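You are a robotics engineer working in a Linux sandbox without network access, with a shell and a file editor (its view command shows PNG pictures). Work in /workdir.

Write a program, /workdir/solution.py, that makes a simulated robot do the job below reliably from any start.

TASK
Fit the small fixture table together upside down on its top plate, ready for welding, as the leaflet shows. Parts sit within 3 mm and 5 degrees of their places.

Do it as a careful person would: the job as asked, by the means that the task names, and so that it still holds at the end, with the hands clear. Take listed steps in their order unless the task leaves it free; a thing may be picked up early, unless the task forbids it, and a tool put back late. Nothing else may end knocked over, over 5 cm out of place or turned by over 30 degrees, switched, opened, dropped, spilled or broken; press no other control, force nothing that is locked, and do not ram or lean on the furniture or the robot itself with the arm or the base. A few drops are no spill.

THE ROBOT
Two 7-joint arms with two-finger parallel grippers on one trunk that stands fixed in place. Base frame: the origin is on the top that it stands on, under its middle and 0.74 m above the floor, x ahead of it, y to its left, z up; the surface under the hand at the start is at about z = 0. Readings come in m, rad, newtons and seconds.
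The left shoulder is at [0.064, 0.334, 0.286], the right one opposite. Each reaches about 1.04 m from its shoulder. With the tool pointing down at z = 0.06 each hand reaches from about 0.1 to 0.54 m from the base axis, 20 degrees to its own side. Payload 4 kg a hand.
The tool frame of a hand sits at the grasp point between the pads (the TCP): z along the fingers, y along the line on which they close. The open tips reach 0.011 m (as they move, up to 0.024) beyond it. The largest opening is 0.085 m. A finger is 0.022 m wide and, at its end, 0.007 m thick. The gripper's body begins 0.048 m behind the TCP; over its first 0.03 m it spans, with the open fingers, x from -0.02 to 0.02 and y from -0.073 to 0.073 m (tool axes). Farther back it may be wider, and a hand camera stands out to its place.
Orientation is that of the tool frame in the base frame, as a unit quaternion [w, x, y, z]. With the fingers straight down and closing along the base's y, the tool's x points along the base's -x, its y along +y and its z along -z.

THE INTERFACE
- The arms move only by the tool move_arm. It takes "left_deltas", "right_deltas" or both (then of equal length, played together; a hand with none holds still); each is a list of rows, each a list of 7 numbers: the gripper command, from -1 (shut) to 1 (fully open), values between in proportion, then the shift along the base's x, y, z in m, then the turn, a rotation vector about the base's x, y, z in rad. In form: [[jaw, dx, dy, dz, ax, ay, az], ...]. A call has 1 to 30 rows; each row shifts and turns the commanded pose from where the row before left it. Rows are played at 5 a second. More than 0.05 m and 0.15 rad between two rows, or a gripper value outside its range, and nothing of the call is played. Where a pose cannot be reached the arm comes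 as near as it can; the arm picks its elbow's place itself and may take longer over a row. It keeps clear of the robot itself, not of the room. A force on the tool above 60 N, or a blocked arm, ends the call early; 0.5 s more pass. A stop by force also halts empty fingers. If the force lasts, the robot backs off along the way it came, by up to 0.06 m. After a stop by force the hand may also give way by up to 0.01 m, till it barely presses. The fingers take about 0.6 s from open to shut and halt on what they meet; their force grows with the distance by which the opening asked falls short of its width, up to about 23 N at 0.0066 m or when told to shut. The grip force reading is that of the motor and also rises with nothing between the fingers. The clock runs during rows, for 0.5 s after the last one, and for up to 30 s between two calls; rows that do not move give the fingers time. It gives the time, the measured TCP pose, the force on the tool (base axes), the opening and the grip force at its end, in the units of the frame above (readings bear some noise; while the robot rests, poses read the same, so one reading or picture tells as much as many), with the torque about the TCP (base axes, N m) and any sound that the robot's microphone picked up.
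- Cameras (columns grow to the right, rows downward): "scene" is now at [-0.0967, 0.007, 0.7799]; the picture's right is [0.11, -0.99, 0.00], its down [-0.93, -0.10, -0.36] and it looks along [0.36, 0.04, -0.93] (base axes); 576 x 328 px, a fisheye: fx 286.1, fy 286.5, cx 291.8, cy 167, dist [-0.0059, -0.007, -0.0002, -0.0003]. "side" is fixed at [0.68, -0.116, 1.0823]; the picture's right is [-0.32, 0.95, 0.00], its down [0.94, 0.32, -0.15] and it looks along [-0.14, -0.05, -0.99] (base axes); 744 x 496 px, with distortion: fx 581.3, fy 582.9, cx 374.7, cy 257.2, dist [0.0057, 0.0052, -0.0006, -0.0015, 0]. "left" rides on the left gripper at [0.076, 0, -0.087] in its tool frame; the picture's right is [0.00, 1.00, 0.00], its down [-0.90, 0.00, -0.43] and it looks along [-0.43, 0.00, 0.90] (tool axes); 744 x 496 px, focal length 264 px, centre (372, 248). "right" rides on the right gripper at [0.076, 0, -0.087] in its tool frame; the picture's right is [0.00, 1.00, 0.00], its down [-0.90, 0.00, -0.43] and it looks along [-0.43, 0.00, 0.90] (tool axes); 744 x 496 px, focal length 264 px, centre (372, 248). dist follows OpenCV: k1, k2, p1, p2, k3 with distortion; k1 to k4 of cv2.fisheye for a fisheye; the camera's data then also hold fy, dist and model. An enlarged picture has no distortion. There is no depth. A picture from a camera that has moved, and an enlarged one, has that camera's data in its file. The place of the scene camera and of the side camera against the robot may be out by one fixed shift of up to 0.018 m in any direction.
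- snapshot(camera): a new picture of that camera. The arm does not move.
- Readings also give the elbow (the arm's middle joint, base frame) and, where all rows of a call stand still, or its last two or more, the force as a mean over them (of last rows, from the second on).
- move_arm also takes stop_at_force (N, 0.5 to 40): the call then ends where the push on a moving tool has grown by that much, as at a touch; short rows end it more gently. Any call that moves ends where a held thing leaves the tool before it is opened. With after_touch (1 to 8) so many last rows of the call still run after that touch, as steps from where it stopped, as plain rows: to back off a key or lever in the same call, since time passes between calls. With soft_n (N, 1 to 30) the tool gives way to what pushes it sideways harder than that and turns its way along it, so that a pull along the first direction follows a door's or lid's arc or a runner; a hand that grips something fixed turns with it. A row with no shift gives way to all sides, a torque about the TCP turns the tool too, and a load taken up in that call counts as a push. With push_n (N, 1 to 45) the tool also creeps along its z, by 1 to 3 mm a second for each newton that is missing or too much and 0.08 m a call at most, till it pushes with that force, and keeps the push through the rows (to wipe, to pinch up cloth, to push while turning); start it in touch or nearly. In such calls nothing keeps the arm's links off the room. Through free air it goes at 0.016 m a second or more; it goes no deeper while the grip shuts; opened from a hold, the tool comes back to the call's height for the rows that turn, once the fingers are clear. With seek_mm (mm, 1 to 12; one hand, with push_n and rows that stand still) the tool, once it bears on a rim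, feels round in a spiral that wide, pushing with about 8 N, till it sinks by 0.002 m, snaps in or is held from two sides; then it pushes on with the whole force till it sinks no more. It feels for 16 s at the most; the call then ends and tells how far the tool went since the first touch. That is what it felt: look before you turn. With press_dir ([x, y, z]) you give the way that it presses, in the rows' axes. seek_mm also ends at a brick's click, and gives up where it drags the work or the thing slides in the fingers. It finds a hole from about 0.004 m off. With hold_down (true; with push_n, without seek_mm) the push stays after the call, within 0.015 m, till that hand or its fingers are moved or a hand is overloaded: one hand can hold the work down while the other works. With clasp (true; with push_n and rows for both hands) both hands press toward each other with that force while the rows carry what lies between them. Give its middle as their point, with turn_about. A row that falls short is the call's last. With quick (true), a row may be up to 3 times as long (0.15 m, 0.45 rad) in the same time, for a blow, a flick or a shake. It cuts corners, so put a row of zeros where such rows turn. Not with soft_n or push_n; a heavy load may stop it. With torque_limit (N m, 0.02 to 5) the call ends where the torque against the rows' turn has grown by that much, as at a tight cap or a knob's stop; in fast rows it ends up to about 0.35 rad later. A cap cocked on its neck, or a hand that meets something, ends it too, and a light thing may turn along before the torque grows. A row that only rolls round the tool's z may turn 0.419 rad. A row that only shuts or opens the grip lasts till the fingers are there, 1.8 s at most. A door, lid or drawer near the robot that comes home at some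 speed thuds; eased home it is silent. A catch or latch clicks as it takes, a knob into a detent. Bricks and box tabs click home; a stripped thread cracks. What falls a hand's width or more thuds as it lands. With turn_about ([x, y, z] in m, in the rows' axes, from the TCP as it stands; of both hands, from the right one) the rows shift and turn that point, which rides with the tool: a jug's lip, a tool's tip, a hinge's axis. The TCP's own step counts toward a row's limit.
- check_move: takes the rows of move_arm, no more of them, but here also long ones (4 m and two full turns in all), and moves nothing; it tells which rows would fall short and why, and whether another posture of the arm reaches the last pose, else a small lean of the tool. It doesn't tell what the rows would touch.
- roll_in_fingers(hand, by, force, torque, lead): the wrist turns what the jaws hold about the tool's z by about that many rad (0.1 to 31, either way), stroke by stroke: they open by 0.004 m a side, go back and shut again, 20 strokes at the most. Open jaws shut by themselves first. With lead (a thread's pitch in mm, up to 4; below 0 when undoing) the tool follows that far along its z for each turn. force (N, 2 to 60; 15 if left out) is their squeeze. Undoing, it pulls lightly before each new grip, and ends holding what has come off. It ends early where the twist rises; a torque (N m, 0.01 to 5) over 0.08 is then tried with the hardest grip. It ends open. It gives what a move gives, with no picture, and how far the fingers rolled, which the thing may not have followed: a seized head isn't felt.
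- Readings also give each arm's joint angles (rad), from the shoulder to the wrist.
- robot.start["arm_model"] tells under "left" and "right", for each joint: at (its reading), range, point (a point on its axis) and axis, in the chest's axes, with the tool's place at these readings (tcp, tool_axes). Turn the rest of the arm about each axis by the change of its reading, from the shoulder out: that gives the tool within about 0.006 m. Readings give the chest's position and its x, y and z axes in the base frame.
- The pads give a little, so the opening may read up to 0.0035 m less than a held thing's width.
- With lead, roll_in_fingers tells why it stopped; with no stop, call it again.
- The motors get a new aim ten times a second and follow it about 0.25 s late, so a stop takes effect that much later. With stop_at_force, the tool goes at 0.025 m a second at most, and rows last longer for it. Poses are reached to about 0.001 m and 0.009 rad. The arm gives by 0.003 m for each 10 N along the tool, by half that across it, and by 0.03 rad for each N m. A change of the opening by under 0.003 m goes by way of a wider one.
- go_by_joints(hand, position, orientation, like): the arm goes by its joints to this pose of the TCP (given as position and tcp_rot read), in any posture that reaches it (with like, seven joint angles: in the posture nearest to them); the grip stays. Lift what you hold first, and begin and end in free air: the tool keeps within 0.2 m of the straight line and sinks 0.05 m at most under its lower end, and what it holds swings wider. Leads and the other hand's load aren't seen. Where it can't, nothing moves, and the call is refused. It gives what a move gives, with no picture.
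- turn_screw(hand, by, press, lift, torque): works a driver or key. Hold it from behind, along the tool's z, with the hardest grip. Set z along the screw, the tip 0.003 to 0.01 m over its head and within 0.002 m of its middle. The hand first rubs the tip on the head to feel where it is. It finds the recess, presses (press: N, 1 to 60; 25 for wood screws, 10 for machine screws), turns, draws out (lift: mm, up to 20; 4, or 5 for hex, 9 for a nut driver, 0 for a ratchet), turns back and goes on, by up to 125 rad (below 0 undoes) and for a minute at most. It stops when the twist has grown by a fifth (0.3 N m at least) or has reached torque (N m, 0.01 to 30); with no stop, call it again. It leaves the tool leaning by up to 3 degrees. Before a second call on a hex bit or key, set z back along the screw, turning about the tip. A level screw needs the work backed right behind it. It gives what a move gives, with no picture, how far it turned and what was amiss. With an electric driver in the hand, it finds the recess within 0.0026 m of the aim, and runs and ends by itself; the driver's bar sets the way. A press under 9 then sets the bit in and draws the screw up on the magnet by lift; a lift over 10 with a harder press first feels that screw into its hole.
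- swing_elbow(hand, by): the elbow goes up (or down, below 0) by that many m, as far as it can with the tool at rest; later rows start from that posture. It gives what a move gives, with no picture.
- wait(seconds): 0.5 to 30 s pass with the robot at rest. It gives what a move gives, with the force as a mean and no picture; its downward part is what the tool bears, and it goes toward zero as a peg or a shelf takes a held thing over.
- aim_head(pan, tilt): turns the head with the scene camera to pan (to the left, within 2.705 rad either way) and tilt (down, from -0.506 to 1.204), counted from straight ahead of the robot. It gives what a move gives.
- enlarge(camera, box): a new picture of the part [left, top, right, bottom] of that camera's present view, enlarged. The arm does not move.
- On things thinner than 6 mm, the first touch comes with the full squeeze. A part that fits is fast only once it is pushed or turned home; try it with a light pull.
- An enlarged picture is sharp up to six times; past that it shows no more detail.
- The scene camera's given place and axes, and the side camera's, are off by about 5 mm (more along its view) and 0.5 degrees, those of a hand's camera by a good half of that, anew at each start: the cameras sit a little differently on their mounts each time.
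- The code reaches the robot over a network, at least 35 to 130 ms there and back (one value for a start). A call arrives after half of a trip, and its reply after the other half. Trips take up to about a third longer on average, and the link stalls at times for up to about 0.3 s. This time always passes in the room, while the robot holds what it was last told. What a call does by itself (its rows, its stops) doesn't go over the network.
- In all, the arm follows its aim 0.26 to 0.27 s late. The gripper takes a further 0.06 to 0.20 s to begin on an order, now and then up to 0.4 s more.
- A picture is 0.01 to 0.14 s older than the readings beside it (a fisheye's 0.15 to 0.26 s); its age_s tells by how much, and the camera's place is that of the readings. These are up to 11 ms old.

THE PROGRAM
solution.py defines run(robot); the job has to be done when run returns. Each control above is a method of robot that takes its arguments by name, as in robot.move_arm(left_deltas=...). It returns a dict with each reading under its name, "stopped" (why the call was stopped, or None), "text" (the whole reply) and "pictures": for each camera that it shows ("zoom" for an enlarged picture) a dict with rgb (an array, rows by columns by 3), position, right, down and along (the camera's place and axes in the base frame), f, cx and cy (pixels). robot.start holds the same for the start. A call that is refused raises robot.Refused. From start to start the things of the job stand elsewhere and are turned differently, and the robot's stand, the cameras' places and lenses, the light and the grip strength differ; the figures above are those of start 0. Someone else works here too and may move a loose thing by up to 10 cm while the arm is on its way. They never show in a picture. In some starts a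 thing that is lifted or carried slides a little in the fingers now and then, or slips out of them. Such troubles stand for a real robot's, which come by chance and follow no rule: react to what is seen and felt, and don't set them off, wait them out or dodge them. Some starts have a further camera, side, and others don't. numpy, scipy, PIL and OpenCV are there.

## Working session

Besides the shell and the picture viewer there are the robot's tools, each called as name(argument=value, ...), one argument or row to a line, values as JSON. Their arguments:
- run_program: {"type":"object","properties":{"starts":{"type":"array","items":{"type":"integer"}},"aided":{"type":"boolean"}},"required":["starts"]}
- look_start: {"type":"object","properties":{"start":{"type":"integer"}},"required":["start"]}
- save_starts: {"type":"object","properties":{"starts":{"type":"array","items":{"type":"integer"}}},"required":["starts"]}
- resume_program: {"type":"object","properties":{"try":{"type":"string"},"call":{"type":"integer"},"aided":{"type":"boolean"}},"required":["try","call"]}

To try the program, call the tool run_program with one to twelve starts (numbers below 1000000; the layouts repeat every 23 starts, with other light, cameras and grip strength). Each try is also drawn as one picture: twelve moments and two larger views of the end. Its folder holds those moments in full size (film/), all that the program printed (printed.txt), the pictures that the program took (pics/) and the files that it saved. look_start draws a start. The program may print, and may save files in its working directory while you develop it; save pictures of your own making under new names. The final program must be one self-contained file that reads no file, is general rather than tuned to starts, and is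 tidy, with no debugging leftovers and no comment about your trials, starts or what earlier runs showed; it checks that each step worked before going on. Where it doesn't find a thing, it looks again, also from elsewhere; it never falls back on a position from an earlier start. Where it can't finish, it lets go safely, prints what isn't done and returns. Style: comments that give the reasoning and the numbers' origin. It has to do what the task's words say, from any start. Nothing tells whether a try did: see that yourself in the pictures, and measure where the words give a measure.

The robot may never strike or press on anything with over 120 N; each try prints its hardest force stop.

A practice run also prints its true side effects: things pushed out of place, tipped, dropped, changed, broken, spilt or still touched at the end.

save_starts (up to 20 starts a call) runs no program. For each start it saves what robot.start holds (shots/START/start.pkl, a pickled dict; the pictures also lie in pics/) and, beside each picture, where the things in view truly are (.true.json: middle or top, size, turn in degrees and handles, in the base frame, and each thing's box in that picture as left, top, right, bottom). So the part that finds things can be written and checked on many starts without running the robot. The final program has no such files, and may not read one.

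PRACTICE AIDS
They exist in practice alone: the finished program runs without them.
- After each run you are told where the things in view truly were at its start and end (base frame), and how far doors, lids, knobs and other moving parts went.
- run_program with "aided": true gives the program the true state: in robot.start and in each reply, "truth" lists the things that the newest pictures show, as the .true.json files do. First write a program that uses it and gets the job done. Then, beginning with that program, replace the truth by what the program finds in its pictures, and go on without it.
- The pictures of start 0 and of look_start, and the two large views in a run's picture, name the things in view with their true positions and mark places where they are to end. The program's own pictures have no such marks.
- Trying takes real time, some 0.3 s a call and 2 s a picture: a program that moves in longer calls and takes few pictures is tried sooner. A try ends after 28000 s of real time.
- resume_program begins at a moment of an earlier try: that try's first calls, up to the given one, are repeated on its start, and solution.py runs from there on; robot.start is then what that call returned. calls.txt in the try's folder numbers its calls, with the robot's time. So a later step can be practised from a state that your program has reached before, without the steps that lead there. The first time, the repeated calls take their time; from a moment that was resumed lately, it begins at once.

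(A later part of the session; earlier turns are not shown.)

```bash
cd /workdir; sed -n 1,260p dev/s/50_job.py
```

```text
# ---------------------------------------------------------------- the job

ENTRY = {LONG: 0.004, SHORT: 0.036, FRAME: 0.036}       # how far above its seat a part first meets others
LOOSE = {LONG: 0.008, SHORT: 0.008, FRAME: 0.035}       # opening that only keeps it from toppling

# How far a pose may be off in a fit (shifts, then turns, in the thing's own axes).
ON_BENCH = (0.02, 0.02, 1e-4, 1e-4, 1e-4, 0.1)
STANDING = {LONG: (0.01, 0.01, 3e-4, 0.05, 0.002, 0.05), SHORT: (0.01, 0.01, 3e-4, 0.05, 0.002, 0.05),
            FRAME: (0.01, 0.01, 3e-4, 0.003, 0.002, 0.05)}
SEATED = (0.002, 0.002, 0.004, 0.03, 0.03, 0.01)
ANYHOW = (0.01, 0.01, 0.01, 0.3, 0.1, 0.1)
GOOD = 0.6          # share of a thing's edges that must match


class GiveUp(Exception):
    """The job cannot go on."""


class Dropped(Exception):
    """The part is not between the fingers."""


def leaflet_in(view, plate, robot):
    """The leaflet, with its sheet laid over the largest pale patch that is neither the plate nor
    the robot; None if it does not match that."""
    shown = ~np.any([view.cover(thing) for thing in robot], axis=0)
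    pale = np.uint8(shown & ~view.cover(plate) & (view.mask['steel'] > 0.5) & (view.rgb.min(2) > 120))
    pale = cv2.morphologyEx(cv2.morphologyEx(pale, cv2.MORPH_CLOSE, np.ones((3, 3))), cv2.MORPH_OPEN, np.ones((3, 3)))
    rims = cv2.findContours(pale, cv2.RETR_EXTERNAL, cv2.CHAIN_APPROX_NONE)[0]
    if not rims:
        return None

    def filled(points):
        return (cv2.fillPoly(np.zeros_like(pale), [np.int32(points)], 1) > 0) & shown

    def mismatch(x):
        model = filled(view.project(level((x[0], x[1], 0), x[2])(SHEET)))
        return -np.count_nonzero(model & patch) / np.count_nonzero(model | patch)

    rim = max(rims, key=cv2.contourArea)
    patch = filled(rim)
    ray = view.camera.R @ np.r_[(rim.mean((0, 1)) - view.centre) / view.f, 1]
    middle = view.camera.p + ray * (0.13 - view.camera.p[2]) / ray[2]
    seeds = [np.r_[middle[:2], yaw] for yaw in np.arange(12) * np.pi / 6]
    best = min((minimize(mismatch, x, method='Nelder-Mead', tol=0.001,
                         options={'initial_simplex': np.vstack([x, x + np.diag([0.04, 0.04, 0.3])])})
                for x in seeds), key=lambda result: result.fun)
    return Thing(LEAFLET, level((*best.x[:2], 0), best.x[2])) if -best.fun > GOOD else None


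def plate_in(view, around, radius, others, give=ON_BENCH):
    best, found = GOOD - 0.15, None
    for pose in view.bars(PLATE, 0.005, around, radius, 4):
        plate = Thing(PLATE, pose + -0.0025 * UP)
        match = fit(plate, [view], others, give, 0.01).overall
        if match > best:
            best, found = match, plate
    return found


class Job:
    def __init__(self, robot):
        self.robot, self.arm, self.scene = robot, None, None
        self.held = self.in_hand = None         # the part in the fingers; its pose in tool axes

    # -- going and looking

    def travel(self, goal, floor=0.0):
        arm = self.arm
        for _ in range(2):
            legs = self.scene.route(goal, self.held and Thing(self.held.shape, self.in_hand), floor)
            if legs is None:
                raise GiveUp('there is no clear way for the hand')
            arm.follow(legs)
            self.check_hold()
            if not arm.astray():
                return
            # A joint is at its stop, or something was met: rise clear and take the usual posture.
            arm.own_up()
            arm.move([arm.within_reach(Pose(at_height(arm.aim.p, max(0.33, arm.aim.p[2])), arm.aim.R))])
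            arm.by_joints(arm.elbow_up(arm.within_reach(Pose(at_height(goal.p, 0.33), goal.R))))
            self.check_hold()
        raise GiveUp('the arm does not reach where it has to')

    def look(self, target, yaws, lean, distance, above=0.3, floor=0.0):
        """A list with one view of the target, from farther off where there is no room; empty if none can be had."""
        arm = self.arm
        arm.jaw = OPEN      # open fingers leave the picture's middle free
        for farther, yaw in itertools.product(np.arange(0, 0.2, 0.03), yaws):
            pose = arm.facing(target, yaw, lean, distance + farther, above)
            if (arm.reaches(pose) and abs(arm.twist(pose)) < 2.6 and pose.p[2] > floor
                    and self.scene.room(Thing(hand_shape(0.085), pose)) > 0.02):
                self.travel(pose, floor)
                return [arm.view()]
        return []

    def crosswise(self, pose):
        """The hand's two yaws that lay a thing's length across the picture, the less twisted one first."""
        azimuth = self.arm.azimuth(pose.p)
        twist = wrap(2 * (bearing(pose.R[:, 0]) + np.pi / 2 - azimuth)) / 2
        return azimuth + twist, azimuth + twist - np.copysign(np.pi, twist)

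    def both_sides(self, pose, floor=0.0):
        """Two views of a long thing, from 20 degrees to either side of it."""
        return [view for lean in (-0.2, 0.5) for view in self.look(pose.p, self.crosswise(pose), lean, 0.27, floor=floor)]

    def head_view(self, pan, tilt):
        """The middle of the fisheye's picture, enlarged to be rid of its distortion."""
        self.robot.aim_head(pan=pan, tilt=tilt)
        return View(self.robot.enlarge(camera='scene', box=[132, 7, 452, 327])['pictures']['zoom'])

    # -- finding things

    def survey(self):
        """Finds the plate with the head, measures it and the hand's camera on it, then finds all else."""
        arms = [Arm(self.robot, side) for side in ('left', 'right')]
        for arm in arms:
            arm.move([arm.within_reach(arm.pose + 0.08 * UP)])      # a move by joints may sink 0.05 m
            arm.park()
        for pan, tilt in ((0, 1.1), (0.5, 1.0), (-0.5, 1.0), (0, 0.8)):
            head = self.head_view(pan, tilt)
            plate = plate_in(head, 0.45 * heading(pan), 0.45, [], (0.02, 0.02, 0.02, 0.02, 0.02, 0.1))
            if plate:
                break
        else:
            raise GiveUp('the plate was not found')
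        rough = plate.pose
        arm = self.arm = min(arms, key=lambda arm: np.linalg.norm(arm.shoulder - rough.p))
        scene = self.scene = Scene(arm, plate)
        arm.by_joints(arm.elbow_up(Pose(at_height(rough.p, 0.33), down(arm.azimuth(rough.p), 0.3))))
        wide = self.calibrate() or self.calibrate()
        if not wide:
            raise GiveUp('the plate could not be measured')
        # The head's own error is taken out by making it agree about the plate.
        head.camera = plate.pose @ (rough @ ENDWISE[int(rough.R[:, 0] @ plate.pose.R[:, 0] < 0)]).inverse() @ head.camera
        scene.ground = wide + [head]
        # When the head looked, the upper arms stood upright on their columns.
        leaflet = leaflet_in(head, plate, [Thing(part.shape, part.pose + z * UP) for part in scene.fixed for z in (0, 0.33)])
        if leaflet:
            scene.fixed.append(leaflet)
        for shape in (FRAME, LONG, SHORT):
            self.find_standing(shape)

    def calibrate(self):
        """Views of the plate from several sides and heights tell its pose and the camera's mount apart.

        Opposite yaws show the mount's shift, two heights its tilt, and two views from over the
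        plate's ends its roll. Gives the high views, which also show the bench all round.
        """
        arm, plate, views = self.arm, self.scene.plate, []
        near, far = self.crosswise(plate.pose)
        for shift, share, lean, distance, above in ((0, 0, 0.35, 0.42, 0), (-0.18, 0, 0.15, 0.4, 0.3), (0.18, 0, 0.15, 0.4, 0.3),
                                                    (0, 1, 0.35, 0.42, 0), (0, 0.8, 0.2, 0.24, 0), (0, 0.4, 0.1, 0.2, 0), (0, 0, 0.2, 0.24, 0)):
            first = not views
            views += self.look(plate.pose((shift, 0, 0)), [near + share * (far - near)], lean, distance, above, 0.29 * (distance > 0.3))
            if first and views:
                found = plate_in(views[0], plate.pose.p, 0.15, []) or plate
                plate.pose = level(at_height(found.pose.p, 0.0025), bearing(found.pose.R[:, 0]))
        if len(views) < 5:
            return None
        fit(plate, views, [], ON_BENCH, 0.01, calibrate=True)
        if min(fit(plate, views, [], ON_BENCH, 0.003, calibrate=True)) < 0.7:
            return None
        error = views[0].given.inverse() @ views[0].camera
        arm.correction = np.r_[error.p, rotvec(error.R)]
        return [view for view in views if view.camera.p[2] > 0.3]

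    def measure(self, part, views, give, reach=0.006):
        """Fits a part that is roughly known; gives the share of its edges that match, where its ends
        and notches, which are few and less sure, count for a third."""
        if not views:
            return 0
        others = self.scene.things(part)
        fit(part, views, others, give, reach)
        slide(part, views, others, 0.025)
        _, lengthwise, cross = fit(part, views, others, give, 0.003)
        return min((2 * lengthwise + cross) / 3, cross + 0.25)

    def add_standing(self, shape, view, around, radius):
        """Adds the parts of that shape that stand upright in the view and are not known yet."""
        scene = self.scene
        for pose in view.bars(shape, 0.1 if shape is FRAME else 0.026, around, radius, 12) if scene.missing(shape) else ():
            part = Thing(shape, Pose(at_height(pose.p, STANDS[shape]), pose.R))
            if (scene.missing(shape) and all(part.gap(other) > 0.004 for other in scene.things())
                    and self.measure(part, [view], STANDING[shape]) > GOOD + 0.1
                    and all(part.gap(other) > 0.002 for other in scene.things())):
                scene.loose.append(part)

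    def stops(self, around):
        """Points to look down at, one after the other: the given one, then a ring round it."""
        return [at_height(around, 0) + radius * heading(k * np.pi / 3) for radius, k in [(0, 0)] + [(0.25, k) for k in range(6)]]

    def find_standing(self, shape):
        """Finds all parts of that shape as they are laid out, and the ribs' rack by them."""
        scene = self.scene
        for view in scene.ground:
            self.add_standing(shape, view, scene.plate.pose.p, 0.48)
        for target in [part.pose.p for part in scene.parts(shape)[:1]] + self.stops(scene.plate.pose.p):
            if scene.missing(shape):
                for view in self.look(target, [self.arm.azimuth(target)], 0.3, 0.42, floor=0.29):
                    self.add_standing(shape, view, target, 0.3)
        if scene.missing(shape):
            raise GiveUp(f'a {shape.name} was not found')
        for part in scene.parts(shape):
            before = part.pose
            if self.measure(part, scene.ground[:-1], STANDING[shape], 0.004) < GOOD:
                part.pose = before
        if shape is not FRAME:
            poses = [part.pose for part in scene.parts(shape)]
            along = sum(pose.R[:, 0] * np.sign(pose.R[:, 0] @ poses[0].R[:, 0]) for pose in poses)
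            middle = np.mean([pose((0, 0, -0.009)) for pose in poses], axis=0)      # where the combs hold them
            scene.racks[shape] = Thing(RACK[shape], level(at_height(middle, 0), bearing(along)))

    def track_plate(self, views):
        """Measures the plate anew; it is loose, and what is fitted moves with it."""
        scene, plate = self.scene, self.scene.plate
        before, others = plate.pose, scene.things(plate)
        if self.held:
            others.append(Thing(self.held.shape, self.arm.pose @ self.in_hand))
        for again in (False, True) if views else ():
            found = plate_in(views[0], before.p, 0.15, others) if again else plate
            if found:
                plate.pose = found.pose @ ENDWISE[int(found.pose.R[:, 0] @ before.R[:, 0] < 0)]
                if fit(plate, views, others, ON_BENCH).overall > GOOD:
                    for index, part in scene.fitted.items():
                        part.pose = scene.place(index)
                    return True
        plate.pose = before
        return False

    def at_place(self, part, index):
        """Whether the part is at that place: the job allows 3 mm and 5 degrees, and less is asked here."""
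        offs = [self.scene.place(index).inverse() @ part.pose @ end for end in ENDWISE]
        return part.shape is PLACES[index][0] and any(
            np.linalg.norm(off.p) < 0.0025 and np.linalg.norm(rotvec(off.R)) < np.radians(4.5) for off in offs)

    def note(self, part):
        """Enters a part that has been measured: as fitted if it is at an open place, else as loose."""
        scene = self.scene
        scene.forget(part)
        for index in range(len(PLACES)):
            if index not in scene.fitted and self.at_place(part, index):
                scene.fitted[index], part.pose = part, scene.place(index)
                return
        scene.loose.append(part)

    def confirm(self, part, view):
        """Whether the view agrees with where the part is believed to be; None if it shows too little of it."""
        scene = self.scene
        if len(view.outline(part, scene.things(part))[0]) < 40:
            return None
        index = next((index for index, other in scene.fitted.items() if other is part), None)
        trial = Thing(part.shape, part.pose)
        if fit(trial, [view], scene.things(part), SEATED if index is not None else ANYHOW, 0.003).overall < 0.5:
            return False
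        return self.at_place(trial, index) if index is not None else np.linalg.norm(trial.pose.p - part.pose.p) < 0.015

    def check_parts(self, views):
        """Looks more closely at each part that the views cast doubt on, and forgets one that has gone."""
        for part in self.scene.parts():
```

```bash
cd /workdir; sed -n 260,510p dev/s/50_job.py; cat dev/s/90_dev.py; cat dev/tv.py; cat dev/brief.py dev/ins.py
```

```text
        for part in self.scene.parts():
            verdicts = [self.confirm(part, view) for view in views]
            if False in verdicts and True not in verdicts:
                if self.measure(part, self.both_sides(part.pose, 0.15), ANYHOW) > GOOD:
                    self.note(part)
                else:
                    self.scene.forget(part)

    def add_fallen(self, shape, view, around):
        """Adds a part of that shape in whatever way it lies: roughly from the view, then from both its sides."""
        scene, poses = self.scene, []
        layer = view.unexplained(shape, scene.things())
        for height in (0.025, 0.09) if shape is FRAME else (0.025,):
            poses += view.bars(shape, height, around, 0.3, 3, layer)
        for pose in poses:
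            views = [view] + self.both_sides(pose, 0.15)
            line = centre_line(views, [view.unexplained(shape, scene.things()) for view in views], pose, shape)
            trials = [Thing(shape, line @ rolled(roll) @ Pose(-MIDDLE[shape] * UP)) for roll in np.arange(-6, 7) * np.pi / 9]
            matches = [self.measure(trial, views, ANYHOW, 0.008) for trial in trials]
            part = trials[np.argmax(matches)]
            if max(matches) > GOOD and not any(in_line(part.pose, other.pose, 0.003) for other in scene.parts(shape)):
                self.note(part)
                return True
        return False

    def find_lost(self, around):
        """Searches for the parts that are missing, outward from a point. What fell may have moved others."""
        scene = self.scene
        for target in self.stops(around):
            views = self.look(target, self.crosswise(level(target, bearing(scene.plate.pose.R[:, 0]))), 0.2, 0.38, floor=0.2)
            self.track_plate(views)
            for check in (True, False):
                for view, shape in itertools.product(views, (FRAME, SHORT, LONG)):
                    while scene.missing(shape) and self.add_fallen(shape, view, target):
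                        pass
                if check:
                    self.check_parts(views)
            if len(scene.parts()) == len(PLACES):
                return
        raise GiveUp('a part is lost')

    def inspect(self, plan):
        """Measures the part from close by; tells whether it is still about where the plan has it."""
        part, before = plan.part, plan.part.pose
        if self.scene.stands(part):     # seen edge on, between the fingers
            yaw = bearing(plan.grip.pose.R[:, 0])
            views = self.look(part.pose((0, 0, part.shape.high[2])), (yaw, yaw + np.pi), 0.2, 0.27, 0)
            if self.measure(part, views, STANDING[part.shape]) > GOOD:
                return np.linalg.norm(part.pose.p - before.p) < 0.01
            part.pose = before
        if self.measure(part, self.both_sides(before), ANYHOW) > GOOD:
            return np.linalg.norm(part.pose.p - before.p) < 0.01
        self.scene.forget(part)
        self.find_lost(before.p)
        return False

    # -- handling

    def check_hold(self):
        if self.held and self.arm.opening < self.held.shape.high[1]:        # half the part's thickness
            raise Dropped

    def pick(self, part, grip):
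        """Grips the part and eases it off its support; tells whether the fingers got there."""
        arm, start, take = self.arm, grip.start, grip.pose @ grip.tool
        back = arm.within_reach(start @ Pose(-RUN_UP * UP))
        arm.jaw = jaw_for(grip.width)
        self.travel(back)
        if grip.upright or part.shape is FRAME:
            blocked = arm.feel(start, 8)
        else:
            # The tips go down to what the rib lies on, then back by as much as they reach out in shutting.
            touched = arm.feel(start @ Pose(0.006 * UP), 4)
            blocked = (start.inverse() @ arm.pose).p[2] < -0.002
            start = take = start @ Pose(((start.inverse() @ arm.pose).p[2] - 0.0013 * touched) * UP)
            arm.move([take])
        if blocked:
            arm.move([back], step=0.015)
            return False
        if np.linalg.norm(take.p - start.p) > 0.001:    # the hand rises with the edge that it lifts
            for share in np.linspace(0.25, 1, 4):
                arm.jaw = jaw_for(grip.width + share * (LOOSE[part.shape] - grip.width))
                arm.move([start + share * (take.p - start.p + 0.004 * UP)])
        arm.grip(SHUT)
        # The pads centre and square the part; only the errors in their plane stay in the grip.
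        slip = (grip.pose @ grip.tool).inverse() @ arm.pose
        self.in_hand = (grip.tool @ Pose(slip.p * (1, 0, 1), turn(rotvec(slip.R) * (0, 1, 0)))).inverse()
        self.scene.forget(part)
        self.held = part
        self.check_hold()
        way = grip.pose.R[:, 2] if grip.pose.R[2, 2] > 0.97 else UP     # out of a slot in the part's own plane
        arm.move([arm.within_reach(arm.aim + 0.022 * way)], step=0.008)
        self.check_hold()
        return True

    def let_go(self, width):
        """Opens, and draws the fingers off along their length."""
        arm, self.held = self.arm, None
        arm.grip(jaw_for(width))
        arm.move([arm.within_reach(arm.aim @ Pose(-RUN_UP * UP))], step=0.02)

    def set_down(self, spot, width):
        """Lowers the held part onto the bench or a rack till it bears there."""
        part, tool = self.held, spot @ self.in_hand.inverse()
        self.travel(tool + SLACK * UP)
        self.arm.feel(tool + -0.004 * UP)
        self.check_hold()
        self.let_go(width)
        part.pose = spot
        self.scene.loose.append(part)

    def seat(self, place, sure):
        """Lowers the held part into its place on the plate; tells whether it went home.

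        sure: whether the part's height in the fingers is known.
        """
        arm, plate, shape = self.arm, self.scene.plate, self.held.shape
        for attempt in range(5):
            for rise in (0, 0.06):
                self.travel(plate.pose @ place @ self.in_hand.inverse() + (max(ENTRY.values()) + SLACK + 0.01 + rise) * UP)
                if self.track_plate([arm.view()]):
                    break
            tool = plate.pose @ place @ self.in_hand.inverse()
            gate = tool + (ENTRY[shape] + 0.003) * UP
            if sure:
                arm.move([gate + SLACK * UP])
                self.check_hold()
                if not arm.feel(gate) and self.work_home(tool, 2 + attempt):
                    return True
                self.check_hold()
            self.grip_anew(place)
            sure = True
        return False

    def work_home(self, tool, rounds):
        """Down to the first touch, then to and fro under a light push till the part sinks.

        Slots and notches leave half a millimetre to either side, less than the hand can be sure of.
        After each round the middle moves to where the hand really was, which yields to whatever guides
        the part. The push and the sideways force stay under the 10 N that would drag the plate.
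        """
        arm, middle = self.arm, tool.p

        def home():
            self.check_hold()
            return arm.pose.p[2] < tool.p[2] + 0.0012       # a tab on the plate is 4 mm higher

        def sink():
            arm.move([Pose(at_height(arm.aim.p, z), tool.R) for z in (arm.aim.p[2] - 0.001, tool.p[2] - 0.003)], step=0.005, stop_at_force=5)
            return home()

        arm.own_up()
        arm.move([Pose(at_height(middle, arm.aim.p[2]), tool.R)])
        if sink():
            return True
        for count in range(rounds):
            reached = []
            for side in (1, -1):
                along, across = ((0, 0.0015), (0.0008, 0.0025), (-0.0008, 0.0025), (0.0018, 0.0012), (-0.0018, 0.0012), (0, 0.003))[count]
                before = arm.pose.p[2]
                goal = middle + side * turn(yaw_of(tool.R) * UP) @ (along, across, 0)
                arm.move([Pose(at_height(goal, arm.aim.p[2]), tool.R)], step=0.001, push_n=6, press_dir=[0, 0, -1])
                if home() or (arm.pose.p[2] < before - 0.0015 and sink()):
                    return True
                reached.append(arm.pose.p)
            middle = np.mean(reached, axis=0)
        return False

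    def grip_anew(self, place):
        """After a slide in the fingers the hand's height says nothing about the part's. So the part is
        stood beside its place, where it rests level at a known height, and gripped afresh there."""
        arm, shape = self.arm, self.held.shape
        inward = -np.sign((place.R.T @ place.p)[1])
        rest = self.scene.plate.pose @ place @ Pose((0 if shape is LONG else 0.01, 0.01 * inward, ENTRY[shape]))
        tool = self.in_hand.inverse()
        tool = rest @ Pose((*tool.p[:2], GRIP[shape][2]), tool.R)
        clear = max(tool.p[2], min(arm.pose.p[2] + ENTRY[shape], tool.p[2] + SLACK)) + 0.012
        arm.move([Pose(at_height(p, clear), tool.R) for p in (arm.aim.p, tool.p)], step=0.012)
        self.check_hold()
        arm.feel(tool + -0.004 * UP)
        self.check_hold()
        arm.grip(jaw_for(LOOSE[shape]))
        arm.move([tool], step=0.005)
        arm.grip(SHUT)
        self.check_hold()
        self.in_hand = Pose(at_height(tool.p, arm.pose.p[2]), tool.R).inverse() @ rest

    def advance(self, index):
        """Makes one move toward filling that place, and checks what came of it."""
        scene = self.scene
        plan = scene.next_plan(index)
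        if plan is None:
            raise GiveUp(f'no {PLACES[index][0].name} can be gripped')
        part = plan.part
        to_plate = self.at_place(Thing(part.shape, plan.goal), index)
        if not self.inspect(plan):
            return
        plan = scene.plan(part, (scene.top_grips if plan.grip.upright else scene.side_grips)(part), [plan.goal])
        sure = part.shape is FRAME or scene.stands(part)
        if plan is None or not self.pick(part, plan.grip):
            return
        if not to_plate:
            self.set_down(plan.goal, plan.grip.width)
            return
        if not self.seat(scene.plate.pose.inverse() @ plan.goal, sure):
            raise GiveUp(f'a {part.shape.name} does not go into its place')
        self.let_go(WIDE[part.shape] - 0.005)
        scene.fitted[index], part.pose = part, scene.place(index)
        # From over the plate's middle all its parts are seen aslant, which shows their heights.
        views = self.look(scene.plate.pose.p, self.crosswise(scene.plate.pose), 0.15, 0.3)
        self.track_plate(views)
        self.check_parts(views)

    def assemble(self):
        scene = self.scene
        for _ in range(45):     # ten parts, and room for mishaps
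            if len(scene.parts()) < len(PLACES):
                self.find_lost(self.arm.pose.p)
            if len(scene.fitted) == len(PLACES):
                return
            try:
                self.advance(min(set(range(len(PLACES))) - set(scene.fitted)))
            except Dropped:
                self.held = None
                self.arm.own_up()
                self.arm.move([self.arm.within_reach(self.arm.aim + 0.06 * UP)], step=0.02)
        raise GiveUp('too many tries have failed')

    def withdraw(self):
        """Sets down what is still held, as far as it bears on something, and takes the hand clear."""
        arm = self.arm
        if self.held:
            arm.feel(Pose(at_height(arm.aim.p, 0.02), arm.aim.R))
            self.let_go(arm.opening + 0.012)
        arm.move([arm.within_reach(Pose(at_height(arm.aim.p, max(0.3, arm.aim.p[2])), arm.aim.R))])


def run(robot):
    job = Job(robot)
    try:
        job.survey()
        job.assemble()
        print('All ten parts are seen at their places.')
    except (GiveUp, robot.Refused) as reason:
        left = [shape.name for index, (shape, _) in enumerate(PLACES) if not job.scene or index not in job.scene.fitted]
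        print(f'Not done: {reason}. Not fitted: {", ".join(left)}.')
    if job.arm:
        job.withdraw()


# ================= development recorder (never part of the final file) =================
import pickle, sys, traceback, functools, time as _time
np.set_printoptions(precision=1, suppress=True, linewidth=200)
_out = open('trace.txt', 'w')
_S = dict(t=0, depth=0, truth=[], n=0, pics=[], hist=[], stack=[], job=None, r=None, last={}, notes=[])
_SH = {'long rib': LONG, 'short rib': SHORT, 'red leg frame': FRAME}
_HOOK = globals().get('_HOOK')
def _log(*a): print('%6.1f c%.0f #%d' % (_S['t'], _time.process_time(), _S['n']), ' ' * _S['depth'], *a, file=_out, flush=True)
def _vs(th):
    c = [t for t in _S['truth'] if _SH.get(t['name'], PLATE if 'plate' in t['name'] else LEAFLET if 'leaf' in t['name'] else None) is th.shape]
    if not c: return ''
    t = min(c, key=lambda t: np.linalg.norm(t['centre'] - th.pose.p)); y = np.radians(t['yaw'])
    d = turn(-y * UP) @ (th.pose.p - t['centre']) * 1e3
    return 'vs truth %s yaw %.1f tilt %.1f/%s' % (d, np.degrees(wrap(2 * (bearing(th.pose.R[:, 0]) - y)) / 2), np.degrees(np.arccos(min(1, th.pose.R[2, 2]))), t['tilt'])
def _f(v):
    if isinstance(v, Thing): return '%s@%s' % (v.shape.name, _f(v.pose))
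    if isinstance(v, Shape): return v.name
    if isinstance(v, Plan): return 'PLAN %s %s goal %s' % (_f(v.part), _f(v.grip), _f(v.goal))
    if isinstance(v, Grip): return '[%s cost %.2f tool-tilt %.0f roll %.0f]' % ('top' if v.upright else 'side', v.cost, np.degrees(np.arccos(-v.start.R[2, 2])), np.degrees(np.arcsin(v.pose.R[2, 1])))
    if isinstance(v, Pose): return '(%.4f %.4f %.4f y%.1f t%.0f)' % (*v.p, np.degrees(bearing(v.R[:, 0])), np.degrees(np.arccos(np.clip(v.R[2, 2], -1, 1))))
    if isinstance(v, (float, np.floating)): return '%.2f' % v
    if isinstance(v, np.ndarray) and v.shape == (3,): return '[%.3f %.3f %.3f]' % tuple(v)
    if isinstance(v, tuple) and len(v) < 5: return ' '.join(map(_f, v))
    if isinstance(v, (bool, np.bool_, int, np.integer)) or v is None: return str(v)
    if isinstance(v, list): return 'x%d' % len(v)
    return '.'
class _Robot:
    def __init__(s, robot): s._r = robot; s.start = robot.start; s.Refused = robot.Refused; _S['truth'] = robot.start.get('truth') or []
    def __getattr__(s, name):
        def call(**kw):
            job = _S['job']
            if _HOOK and name == 'move_arm': kw = _HOOK(job, kw) or kw
            try: r = getattr(s._r, name)(**kw)
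            except s.Refused as e: _log('REFUSED', name, e); raise
            _S['n'] += 1; _S['t'] = r.get('time', _S['t']); _S['truth'] = r.get('truth') or _S['truth']
            read = {k: v for k, v in r.items() if k not in ('pictures', 'arm_model')}
            if 'left_position' in r: _S['r'] = read
            _S['hist'].append((name, list(_S['stack']), read))
            for t in r.get('truth') or []:
                if 'plate' in t['name'] or 'leaf' in t['name']:
                    o = _S['last'].get(t['name'], t); _S['last'][t['name']] = t
                    if np.linalg.norm(np.subtract(o['centre'], t['centre'])) > 0.0015: _log('MOVED', t['name'], o['centre'], t['centre'], o['yaw'], t['yaw'])
            if name in ('snapshot', 'enlarge'):
                p = dict(r['pictures'][kw['camera'] if name == 'snapshot' else 'zoom'])
                p['jpg'] = cv2.imencode('.jpg', p.pop('rgb')[..., ::-1], [cv2.IMWRITE_JPEG_QUALITY, 96, cv2.IMWRITE_JPEG_SAMPLING_FACTOR, cv2.IMWRITE_JPEG_SAMPLING_FACTOR_444])[1]
                st = dict(corr=job.arm.correction, things=[(t.shape.name, t.pose.p, t.pose.R) for t in job.scene.things()],
                          racks={k.name: (t.pose.p, t.pose.R) for k, t in job.scene.racks.items()},
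                          fitted={k: (t.pose.p, t.pose.R) for k, t in job.scene.fitted.items()},
                          held=job.held and (job.held.shape.name, job.in_hand.p, job.in_hand.R)) if job and job.scene else {}
                _S['pics'].append(dict(tag='/'.join(_S['stack'][-3:]), n=_S['n'], cam=kw['camera'], pic=p, read=_S['r'], truth=r.get('truth'), **st))
                _log('picture', len(_S['pics']) - 1)
            elif name == 'go_by_joints': _log('  by joints', np.array(kw['like']), r.get('stopped') or '')
            elif name == 'move_arm' and job and job.arm:
                a = job.arm; h = a.side; p = np.array(r[h + '_position']); opts = {k: v for k, v in kw.items() if 'deltas' not in k and k != 'press_dir'}
                ex = [l for l in r['text'].split('\n') if 'short' in l or 'sound' in l or 'heard' in l or 'left the' in l]
                if opts or r['stopped'] or ex or np.linalg.norm(p - a.aim.p) > 0.006 and len(kw.get(h + '_deltas', ())) < 30:
                    _log('  move', list(opts), 'pos-aim', turn(-yaw_of(a.aim.R) * UP) @ (p - a.aim.p) * 1e3, 'z %.1f' % (p[2] * 1e3), 'F', turn(-yaw_of(a.aim.R) * UP) @ r[h + '_contact_force'], 'o %.1f' % (r[h + '_opening'] * 1e3), (r['stopped'] or '')[:40], [l[:90] for l in ex] or '')
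            return r
        return call
def _trace(cls, name):
    fn = getattr(cls, name)
    @functools.wraps(fn)
    def w(self, *a, **k):
        if cls is Job: _S['job'] = self
        job = _S['job']; quiet = name in ('measure', 'track_plate', 'confirm', 'next_plan', 'route', 'add_standing', 'look', 'travel', 'note'); c0 = _time.process_time()
        if not quiet: _log('>', name, *map(_f, a))
        _S['depth'] += 1; _S['stack'].append(name)
        try: r = fn(self, *a, **k)
        except Exception as e: _log('!', name, repr(e), [(t['centre'], t['yaw'], t['tilt']) for t in _S['truth'] if job.held and _SH.get(t['name']) is job.held.shape] if name in ('advance',) else ''); raise
        finally: _S['depth'] -= 1; _S['stack'].pop()
        cpu = _time.process_time() - c0
        if name == 'measure':
            if r > 0.5 or 'inspect' in _S['stack'][-1:] or 'check_parts' in _S['stack'][-1:]: _log('<', name, _f(float(r)), _f(a[0]), _vs(a[0]), _f(_S.get('match')))
        elif name == 'confirm':
            if r is not None and not r: _log('<', name, r, _f(a[0]), _f(_S.get('match')), _f(_S.get('fitted')), _vs(a[0]))
        elif name == 'track_plate': _log('<', name, _f(r), _f(_S.get('match')), _f(self.scene.plate), _vs(self.scene.plate), self.scene.plate.error[[0, 1, 5]] * 1e4)
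        elif name == 'route':
            if r is None or cpu > 1.5 or len(r) > 3: _log('<', name, r and 'legs %d height %.3f' % (len(r), r[1][0].p[2]), 'cpu %.1f' % cpu)
        elif name == 'look':
            if not r: _log('<', name, 'NO VIEW', *map(_f, a))
        elif name == 'note': _log('<', name, _f(a[0]), 'loose' if a[0] in self.scene.loose else 'fitted')
        elif name == 'survey': _log('<', name, [t.shape.name[:2] for t in self.scene.loose], [_f(t) + _vs(t) for t in self.scene.fixed if t.shape is LEAFLET], self.arm.correction * 1e3)
        elif name in ('work_home', 'grip_anew', 'pick'): _log('<', name, _f(r), self.held and _vs(Thing(self.held.shape, self.arm.pose @ self.in_hand)))
        elif r is not None and name not in ('head_view', 'both_sides'): _log('<', name, _f(r), 'cpu %.1f' % cpu if cpu > 1.5 else '')
        return r
    setattr(cls, name, w)
for _n in [n for n, f in vars(Job).items() if callable(f) and n[0] != '_' and n not in ('check_hold', 'crosswise', 'stops', 'at_place')]: _trace(Job, _n)
for _n in ('next_plan', 'route'): _trace(Scene, _n)
_fit = fit
def fit(*a, **k):
    r = _fit(*a, **k); _S['match'] = tuple(map(float, r)); _S['fitted'] = a[0].pose; return r
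_run = run
def run(robot):
    try: _run(_Robot(robot))
    except Exception: _log(traceback.format_exc()); print('CRASH', traceback.format_exc()[-300:])
    finally:
        _log('END'); pickle.dump(_S['pics'], open('log.pkl', 'wb')); pickle.dump(_S['hist'], open('hist.pkl', 'wb'))
import sys,time; sys.path.insert(0,'/workdir/dev')
from lg import *
for f in sorted(glob.glob('/workdir/dev/s/[0-8]*.py')): exec(compile(open(f).read(),f,'exec'))
np.set_printoptions(precision=2,suppress=True,linewidth=170)
SH={'long rib':LONG,'short rib':SHORT,'red leg frame':FRAME}
BY={'long rib':LONG,'short rib':SHORT,'leg frame':FRAME,'plate':PLATE,'leaflet':LEAFLET}
def view(e,corr=None):
    if corr is None: corr=e.get('corr',np.zeros(6))
    return View(pic(e),np.zeros(6) if e['cam']=='scene' else corr,None if e['cam']=='scene' else e['read'][e['cam']+'_opening'])
def known(e): return [Thing(BY[n],Pose(p,R)) for n,p,R in e['things'] if n in BY]
def tthing(t):
    return Thing(SH.get(t['name'],PLATE),level(t['centre'] if t['name'] in SH else [*t['centre'][:2],0.0025],np.radians(t['yaw'])))
def draw(v,things,others=(),z=1):
    im=np.clip(v.rgb[...,::-1],0,255).astype('u1'); im[v.clear==0]=im[v.clear==0]//2+60
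    im=cv2.resize(im,None,fx=z,fy=z,interpolation=cv2.INTER_CUBIC)
    for t in things:
        point,normal,rim,_=v.outline(t,[o for o in others if o is not t],t.shape in (LONG,SHORT)); pixel,found=v.seek(t,point,normal,rim,0); u=v.project(t.pose(point))
        ok=found&(np.abs(((u-pixel)*normal).sum(1))<1)
        for q,o in zip(u,ok): cv2.circle(im,tuple(np.int32(((q+.5)*z-.5)*16)),14,(0,255,0) if o else (255,0,255),-1,cv2.LINE_AA,4)
    return im
def diff(t,tt):
    d=tt.pose.inverse()@t.pose
    if d.R[0,0]<0: d=d@level((0,0,0),np.pi)
    return np.r_[d.p*1e3,np.degrees(rotvec(d.R))]
def calib(L):
    return next(e['corr'] for e in L if 'corr' in e and e['corr'].any())
import sys,re,glob,os
def brief(d):
    L=open(d+'/trace.txt').read().split('\n'); out=[]
    for l in L:
        m=re.match(r'\s*([\d.]+) c(\d+) #(\d+)\s+(.*)',l)
        if not m:
            if l.strip(): out.append('\n'+l)
            continue
        t,c,n,x=m.groups()
        if x.startswith('> advance'): out.append('| %s#%s'%(x.split()[-1],n))
        elif x.startswith('> set_down'): out.append('aside')
        elif x.startswith('> work_home'): k=0
        elif x.startswith("move ['push_n"): k+=1
        elif x.startswith('< work_home'): out.append('w%d%s'%(k,'' if 'True' in x[:20] else 'F'))
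        elif x.startswith('> grip_anew'): out.append('anew')
        elif x.startswith('< confirm'): out.append('doubt')
        elif x.startswith('> find_lost'): out.append('LOST#'+n)
        elif x.startswith('< add_fallen'): out.append('fallen'+x.split()[2][0])
        elif x.startswith('< track_plate False'): out.append('NOTRACK#'+n)
        elif x.startswith('< pick False'): out.append('BLOCKED#'+n)
        elif x.startswith('< inspect False'): out.append('moved#'+n)
        elif x.startswith('< look NO'): out.append('noview#'+n)
        elif x.startswith('! advance') or x.startswith('! survey') or x.startswith('! assemble'): out.append('!!'+x[2:90]+'#'+n)
        elif x.startswith('MOVED') or x.startswith('REFUSED') or x.startswith('HOOK'): out.append(x[:100]+'#'+n)
        elif x.startswith('by joints') and int(n)>7: out.append('JOINTS#'+n)
        elif x.startswith('< route None'): out.append('NOROUTE#'+n)
        elif x.startswith('END'): out.append('END t%s cpu%s'%(t,c))
        elif x.startswith('Traceback'): out.append('CRASH')
    print(os.path.basename(d),' '.join(out))
for a in sys.argv[1:]:
    for d in sorted(glob.glob('/workdir/runs/'+a+'*'),key=lambda d:(d.split('_start')[0],int(d.split('_start')[1]))): brief(d)
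import pickle,re,sys,glob,numpy as np
from scipy.spatial.transform import Rotation as Ro
np.set_printoptions(precision=1,suppress=True,linewidth=220)
for d in sorted(glob.glob('/workdir/runs/%s*'%sys.argv[1])):
    H=pickle.load(open(d+'/hist.pkl','rb')); T=open(d+'/trace.txt').read().split('\n')
    ex={l for n,st,r in H[-3:] for l in r.get('text','').split('\n') if 'so far' in l}
    if ex: print(d,ex)
    side='right' if int(d.split('start')[1])%23==0 else 'left'
    for l in T:
        m=re.search(r'#(\d+)\s+> work_home \((\S+) (\S+) (\S+) y(\S+) t(\d+)',l)
        if m: n0=int(m[1]); tool=np.array([float(m[k]) for k in (2,3,4)]); yaw=np.radians(float(m[5])); lean=180-int(m[6])
        a=re.search(r'> advance (\d)',l)
        if a: idx=a[1]
        m=re.search(r'#(\d+)\s+< work_home (\w+) (.*)',l)
        if m:
            R=Ro.from_rotvec([0,0,-yaw]); seq=[R.apply(np.array(H[k][2][side+'_position'])-tool)*1e3 for k in range(n0+1,int(m[1]))]
            if len(seq)>=int(sys.argv[2]): print(d[-7:],idx,'lean',lean,m[2][0],' '.join('%.1f,%.1f,%.1f |'%tuple(s) for s in seq[:9]),m[3][8:])
```

View /workdir/start0/pics/000_scene.png

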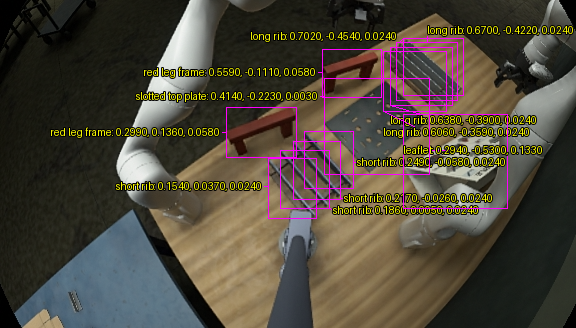

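```bash
cd /workdir; ls runs | tail -30; ls runs/018_start1; ls shots/1/pics; cat dev/lg.py dev/mont.py; cat shots/1/pics/*scene.true.json | head -c 2500
```

```text
013_start12
013_start2
013_start22
013_start5
013_start6
013_start7
013_start8
013_start9
014_start4
014_start9
015_start10
016_start24
016_start28
016_start30
017_start3
017_start7
018_start0
018_start1
018_start10
018_start11
018_start12
018_start2
018_start22
018_start4
018_start5
018_start6
018_start8
018_start9
019_start0
019_start22
calls.txt
film
film.png
hist.pkl
log.pkl
pics
printed.txt
solution.py
trace.txt
000_left.json
000_left.png
000_left.true.json
000_right.json
000_right.png
000_right.true.json
000_scene.json
000_scene.png
000_scene.true.json
000_side.json
000_side.png
000_side.true.json
import pickle,cv2,numpy as np,sys,glob
sys.path.insert(0,'/workdir/dev')
from mont import mont
def load(run):
    L=pickle.load(open('/workdir/runs/%s/log.pkl'%run,'rb'))
    return L
def pic(e):
    p=dict(e['pic'])
    if 'rgb' not in p: p['rgb']=cv2.imdecode(p['jpg'],1)[...,::-1].copy()
    return p
def bgr(e,label=True):
    im=pic(e)['rgb'][...,::-1].copy()
    if label: cv2.putText(im,e['tag'],(5,20),0,0.6,(0,255,0),2)
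    return im
import cv2,sys,numpy as np
def mont(ims,nx,out,scale=1.0):
    ims=[cv2.imread(i) if isinstance(i,str) else i for i in ims]
    h=max(i.shape[0] for i in ims); w=max(i.shape[1] for i in ims)
    ims=[cv2.copyMakeBorder(i,0,h-i.shape[0],0,w-i.shape[1],0) for i in ims]
    while len(ims)%nx: ims.append(np.zeros_like(ims[0]))
    m=np.vstack([np.hstack(ims[i:i+nx]) for i in range(0,len(ims),nx)])
    if scale!=1: m=cv2.resize(m,None,fx=scale,fy=scale,interpolation=cv2.INTER_AREA)
    cv2.imwrite(out,m)
if __name__=='__main__': mont(sys.argv[3:],int(sys.argv[1]),'/tmp/a.png',float(sys.argv[2]))
{"time_s": 0.0, "things": [{"name": "long rib", "centre": [0.817, 0.175, 0.024], "size": [0.296, 0.004, 0.04], "yaw": -90.0, "tilt": 0, "foot_top_z": [0.004, 0.044], "box": [258, 48, 329, 64]}, {"name": "short rib", "centre": [0.217, 0.135, 0.024], "size": [0.206, 0.004, 0.04], "yaw": -90.0, "tilt": 0, "foot_top_z": [0.004, 0.044], "box": [234, 181, 305, 199]}, {"name": "long rib", "centre": [0.772, 0.175, 0.024], "size": [0.296, 0.004, 0.04], "yaw": -90.0, "tilt": 0, "foot_top_z": [0.004, 0.044], "box": [255, 55, 328, 71]}, {"name": "short rib", "centre": [0.172, 0.135, 0.024], "size": [0.206, 0.004, 0.04], "yaw": -90.0, "tilt": 0, "foot_top_z": [0.004, 0.044], "box": [231, 194, 302, 213]}, {"name": "long rib", "centre": [0.728, 0.175, 0.024], "size": [0.296, 0.004, 0.04], "yaw": -90.0, "tilt": 0, "foot_top_z": [0.004, 0.044], "box": [252, 62, 327, 78]}, {"name": "short rib", "centre": [0.127, 0.135, 0.024], "size": [0.206, 0.004, 0.04], "yaw": -90.0, "tilt": 0, "foot_top_z": [0.004, 0.044], "box": [227, 210, 300, 228]}, {"name": "long rib", "centre": [0.683, 0.175, 0.024], "size": [0.296, 0.004, 0.04], "yaw": -90.0, "tilt": 0, "foot_top_z": [0.004, 0.044], "box": [255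, 70, 326, 86]}, {"name": "short rib", "centre": [0.083, 0.135, 0.024], "size": [0.206, 0.004, 0.04], "yaw": -90.0, "tilt": 0, "foot_top_z": [0.004, 0.044], "box": [223, 223, 296, 243]}, {"name": "red leg frame", "centre": [0.545, 0.317, 0.058], "size": [0.195, 0.03, 0.115], "yaw": 167.0, "tilt": 0, "foot_top_z": [0.0, 0.115], "box": [219, 63, 257, 122]}, {"name": "red leg frame", "centre": [0.238, 0.312, 0.058], "size": [0.195, 0.03, 0.115], "yaw": -15.0, "tilt": 0, "foot_top_z": [0.0, 0.115], "box": [185, 132, 236, 203]}, {"name": "leaflet", "centre": [0.536, -0.139, 0.133], "size": [0.42, 0.193, 0.265], "yaw": -176.0, "tilt": 0, "foot_top_z": [0.0, 0.265], "box": [334, 27, 414, 180]}, {"name": "slotted top plate", "centre": [0.45, 0.135, 0.003], "size": [0.3, 0.21, 0.005], "yaw": -180.0, "tilt": 0, "foot_top_z": [0.0, 0.005], "box": [243, 95, 322, 175]}]}
```

```bash
cd /workdir; python dev/brief.py 018 019 | cut -c1-900
```

```text
018_start0 noview#16 | 0#25 aside | 0#36 w4F anew w0 | 1#71 w4 | 2#94 w0 | 3#113 w4 | 4#136 w0 | 5#155 w1 | 6#176 w0 | 7#195 w4F anew w5 | 8#238 w0 | 9#257 w4F anew w6F anew w0 END t470.3 cpu22
018_start1 | 0#28 w2 | 1#49 w0 | 2#68 !!advance Dropped() [([0.817, 0.175, 0.024], -90.0, 0), ([0.72, 0.155, 0.02], -83.0, 90), #76 LOST#77 fallenT | 2#86 anew w0 | 3#120 w0 | 4#139 w4F anew w1 | 5#176 w0 | 6#195 w4F anew w0 | 7#230 !!advance Dropped() [([0.349, 0.135, 0.021], -90.0, 0), ([0.552, 0.135, 0.021], -90.0, 0),#238 LOST#239 fallenT | 7#248 aside | 7#263 anew w4 | 8#301 w0 | 9#320 w0 END t540.9 cpu38
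018_start2 | 0#28 !!advance Dropped() [([0.817, 0.175, 0.024], -90.0, 0), ([0.772, 0.175, 0.024], -90.0, 0),#36 LOST#37 fallenT | 0#46 !!advance Dropped() [([0.817, 0.175, 0.024], -90.0, 0), ([0.772, 0.175, 0.024], -90.0, 0),#54 LOST#55 fallenT | 0#64 anew w5 | 1#99 anew anew w0 | 2#138 w4 | 3#161 !!advance GiveUp('no long rib can be gripped') []#161 !!assemble GiveUp('no long rib can be gripped') #161 END t267.8 cpu33
018_start4 | 0#28 w0 | 1#47 w3 | 2#69 w4 | 3#92 anew w1 | 4#122 w1 | 5#142 w0 | 6#161 w0 | 7#180 w0 | 8#199 w0 | 9#218 w0 END t396.1 cpu26
018_start5 | 0#28 aside | 0#39 aside | 0#50 w0 | 1#69 !!advance Dropped() [([0.817, 0.175, 0.024], -90.0, 0), ([0.772, 0.175, 0.024], -90.0, 0),#77 LOST#78 fallenT | 1#87 anew w6F anew !!advance Dropped() [([0.817, 0.175, 0.024], -90.0, 0), ([0.772, 0.175, 0.024], -90.0, 0),#128 LOST#129 fallenF fallenF fallenF fallenF fallenF fallenF fallenF fallenF fallenF fallenF fallenF fallenF fallenF fallenF !!assemble GiveUp('a part is lost') #366 END t643.3 cpu161
018_start6 | 0#28 w0 | 1#47 w0 | 2#66 w1 | 3#86 w4F anew w5 doubt LOST#133 fallenF fallenF fallenF fallenF fallenF fallenF noview#244 fallenF noview#253 fallenF fallenF fallenT | 1#280 anew w6F anew w8F anew w10F anew w12F anew !!advance GiveUp('a long rib does not go into its place') [([0.45, 0.227, 0.021], -180.0, #382 !!assemble GiveUp('a long rib does not go into its place') #382 END t655.5 cpu105
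018_start8 !!survey GiveUp('a short rib was not found') #52 END t99.0 cpu20
018_start9 | 0#28 aside | 0#39 !!advance Dropped() [([0.817, 0.175, 0.024], -90.0, 0), ([0.772, 0.175, 0.024], -90.0, 0),#47 LOST#48 fallenT | 0#57 !!advance GiveUp('no long rib can be gripped') []#57 !!assemble GiveUp('no long rib can be gripped') #57 END t115.6 cpu18
018_start10 | 0#28 anew !!advance Dropped() [([0.817, 0.175, 0.024], -90.0, 0), ([0.772, 0.175, 0.024], -90.0, 0),#46 LOST#47 fallenF fallenF fallenF fallenF fallenF fallenT | 0#128 aside | 0#139 anew w1 | 1#169 w4F anew w1 | 2#205 w1 | 3#225 !!advance GiveUp('no long rib can be gripped') []#225 !!assemble GiveUp('no long rib can be gripped') #225 END t395.9 cpu72
018_start11 | 0#28 aside !!advance Dropped() [([0.63, 0.211, 0.058], 99.0, 0), ([0.239, 0.303, 0.058], 13.0, 0)]#36 LOST#37 fallenT | 0#46 aside | 0#57 w1 | 1#77 w0 | 2#96 w0 | 3#115 !!advance Dropped() [([0.806, 0.175, 0.02], -88.0, 90), ([0.45, 0.043, 0.021], 0.0, 0), ([#123 LOST#124 fallenT | 3#133 !!advance Dropped() [([0.832, 0.178, 0.014], -70.0, 90), ([0.45, 0.043, 0.021], 0.0, 0), (#146 LOST#147 JOINTS#153 fallenT | 3#159 aside | 3#174 anew w0 | 4#209 w0 | 5#228 w0 | 6#247 w1 | 7#267 w4F anew w0 | 8#302 w0 | 9#321 w0 END t571.3 cpu43
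018_start12 | 0#28 aside | 0#39 w2 | 1#60 w1 | 2#80 w4 | 3#103 w0 | 4#122 w0 doubt | 4#147 !!advance GiveUp('no short rib can be gripped') []#147 !!assemble GiveUp('no short rib can be gripped') #147 END t244.4 cpu23
018_start22 | 0#28 aside | 0#39 w0 | 1#58 w0 | 2#77 w0 | 3#96 w0 | 4#115 w0 | 5#134 w0 | 6#153 w0 | 7#172 w0 | 8#191 w0 | 9#210 w0 END t389.1 cpu26
019_start0 noview#16 | 0#25 aside | 0#36 w3 | 1#70 w4 | 2#105 w2 | 3#138 anew w2 doubt | 3#187 !!advance Dropped() [([0.348, -0.294, 0.025], 135.0, 1), ([0.478, -0.159, 0.021], 135.0, 0#198 LOST#199 fallenF fallenF fallenF fallenF fallenF fallenF fallenF fallenF fallenT | 3#364 anew w3 | 4#409 w9F anew w12F anew w14F anew MOVED slotted top plate [0.412, -0.224, 0.003] [0.412, -0.226, 0.003] 135.0 134.0#548 w16F anew MOVED slotted top plate [0.412, -0.226, 0.003] [0.412, -0.228, 0.003] 134.0 133.0#576 w18F anew !!advance GiveUp('a short rib does not go into its place') [([0.483, -0.284, 0.043], -136.#608 !!assemble GiveUp('a short rib does not go into its place') #608 END t1377.8 cpu109
019_start22 | 0#28 aside | 0#39 w3 | 1#73 w2 | 2#106 w3 doubt | 2#146 anew w2 | 3#190 w3 | 4#224 w3 | 5#258 w2 | 6#291 w2 | 7#324 w2 | 8#357 w2 | 9#390 w4 END t909.4 cpu31
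```

```bash
cd /workdir; python dev/ins.py 018 6 | cut -c1-230; python dev/ins.py 017 6 | cut -c1-230
```

```text
_start0 7 lean 3 F -0.1,-0.6,25.9 | 0.1,0.2,22.2 | -0.1,0.2,22.3 | -0.0,-0.1,22.1 | 0.3,0.7,22.1 | 0.0,0.0,22.1 |  [ 0.5  0.5 22.3] yaw 0.0 tilt 0.3/0
_start0 7 lean 3 T 0.8,0.2,17.7 | 0.6,0.6,17.5 | 0.4,0.1,17.5 | -0.4,0.6,15.9 | 0.0,0.8,16.0 | -0.4,0.0,12.7 | -0.4,-0.1,3.7 | -1.1,0.4,0.7 |  [ 3.   0.1 -0. ] yaw 0.2 tilt 0.0/0
_start0 9 lean 0 F 0.4,-0.3,2.7 | 0.4,0.7,3.1 | 0.4,-0.5,2.9 | 0.6,1.6,3.1 | 0.4,-1.1,2.9 | 0.5,0.8,3.1 | 0.3,-1.3,2.9 |  [ 0.4 -0.4  2.7] yaw 0.0 tilt 0.2/0
_start2 0 lean 0 T 0.5,-0.6,3.8 | 0.6,0.1,3.7 | 0.5,0.1,3.7 | 1.3,2.4,3.9 | -0.2,-1.3,3.5 | -1.6,1.3,-0.7 |  [-1.7  0.  -0.8] yaw 0.1 tilt 0.2/0
_start5 1 lean 0 F 0.6,1.0,4.0 | 0.6,1.0,3.9 | 0.6,-1.9,3.8 | 1.4,-0.3,3.8 | 0.1,-2.8,3.9 | 0.2,-0.3,3.8 | 0.9,-2.9,3.8 |  [-2.3  0.3 -0.4] yaw 0.1 tilt 0.1/0
_start6 3 lean 23 F 0.3,0.6,4.6 | 0.4,0.6,4.5 | 0.4,-0.6,4.4 | 0.7,1.2,4.7 | -1.3,-0.2,3.1 | -1.4,-0.2,2.6 |  [ 0.6 -0.5  0.5] yaw -0.0 tilt 0.6/1
_start6 3 lean 23 T -0.7,0.1,2.7 | -0.5,0.1,2.7 | -0.5,0.0,2.7 | -0.5,0.3,2.7 | -0.7,-0.1,2.6 | -0.9,1.0,-0.5 |  [ 0.4 -0.3 -0.7] yaw 0.0 tilt 0.1/0
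_start6 1 lean 0 F 0.7,0.2,4.1 | 0.7,0.5,4.0 | 0.0,0.0,3.9 | 0.9,2.7,3.6 | -0.6,-0.8,3.6 | -1.1,2.7,3.6 | 0.7,-0.4,3.7 |  [ 5.4 -0.4 -0.3] yaw 0.2 tilt 0.5/1
_start6 1 lean 0 F 0.6,-0.6,4.0 | 0.8,1.0,3.8 | -0.4,0.3,3.8 | 0.4,3.1,3.9 | -0.6,-0.6,4.0 | -1.2,3.3,3.7 | 0.4,0.0,3.5 | 0.4,2.0,3.5 | -3.0,1.6,3.8 |  [ 6.7 -0.3 -0.2] yaw 0.1 tilt 0.2/0
_start6 1 lean 0 F 0.0,0.2,3.6 | 0.0,0.5,3.6 | 0.2,0.3,3.6 | 0.8,3.0,3.7 | -1.1,-0.6,3.7 | -1.1,4.3,3.6 | 0.6,1.1,3.6 | 1.1,4.4,3.5 | -0.7,4.3,3.5 |  [ 6.6  0.4 -0.6] yaw 0.1 tilt 0.0/0
_start6 1 lean 0 F 0.2,-0.8,3.7 | 0.1,-0.1,3.8 | -0.2,-0.5,3.8 | -0.2,1.3,3.5 | -1.1,-2.1,3.6 | -1.7,1.7,3.8 | -0.3,-1.7,3.5 | 0.6,1.3,3.6 | -2.1,0.0,3.4 |  [ 4.5  0.2 -1. ] yaw 0.1 tilt 0.2/0
_start7 2 lean 0 T -0.6,-0.8,2.7 | -0.5,-0.8,2.8 | -0.4,-1.0,2.8 | -0.5,-0.8,2.8 | -0.5,-1.2,2.8 | -1.3,0.3,0.2 |  [ 1.6 -0.5 -0.9] yaw 0.0 tilt 0.3/0
```

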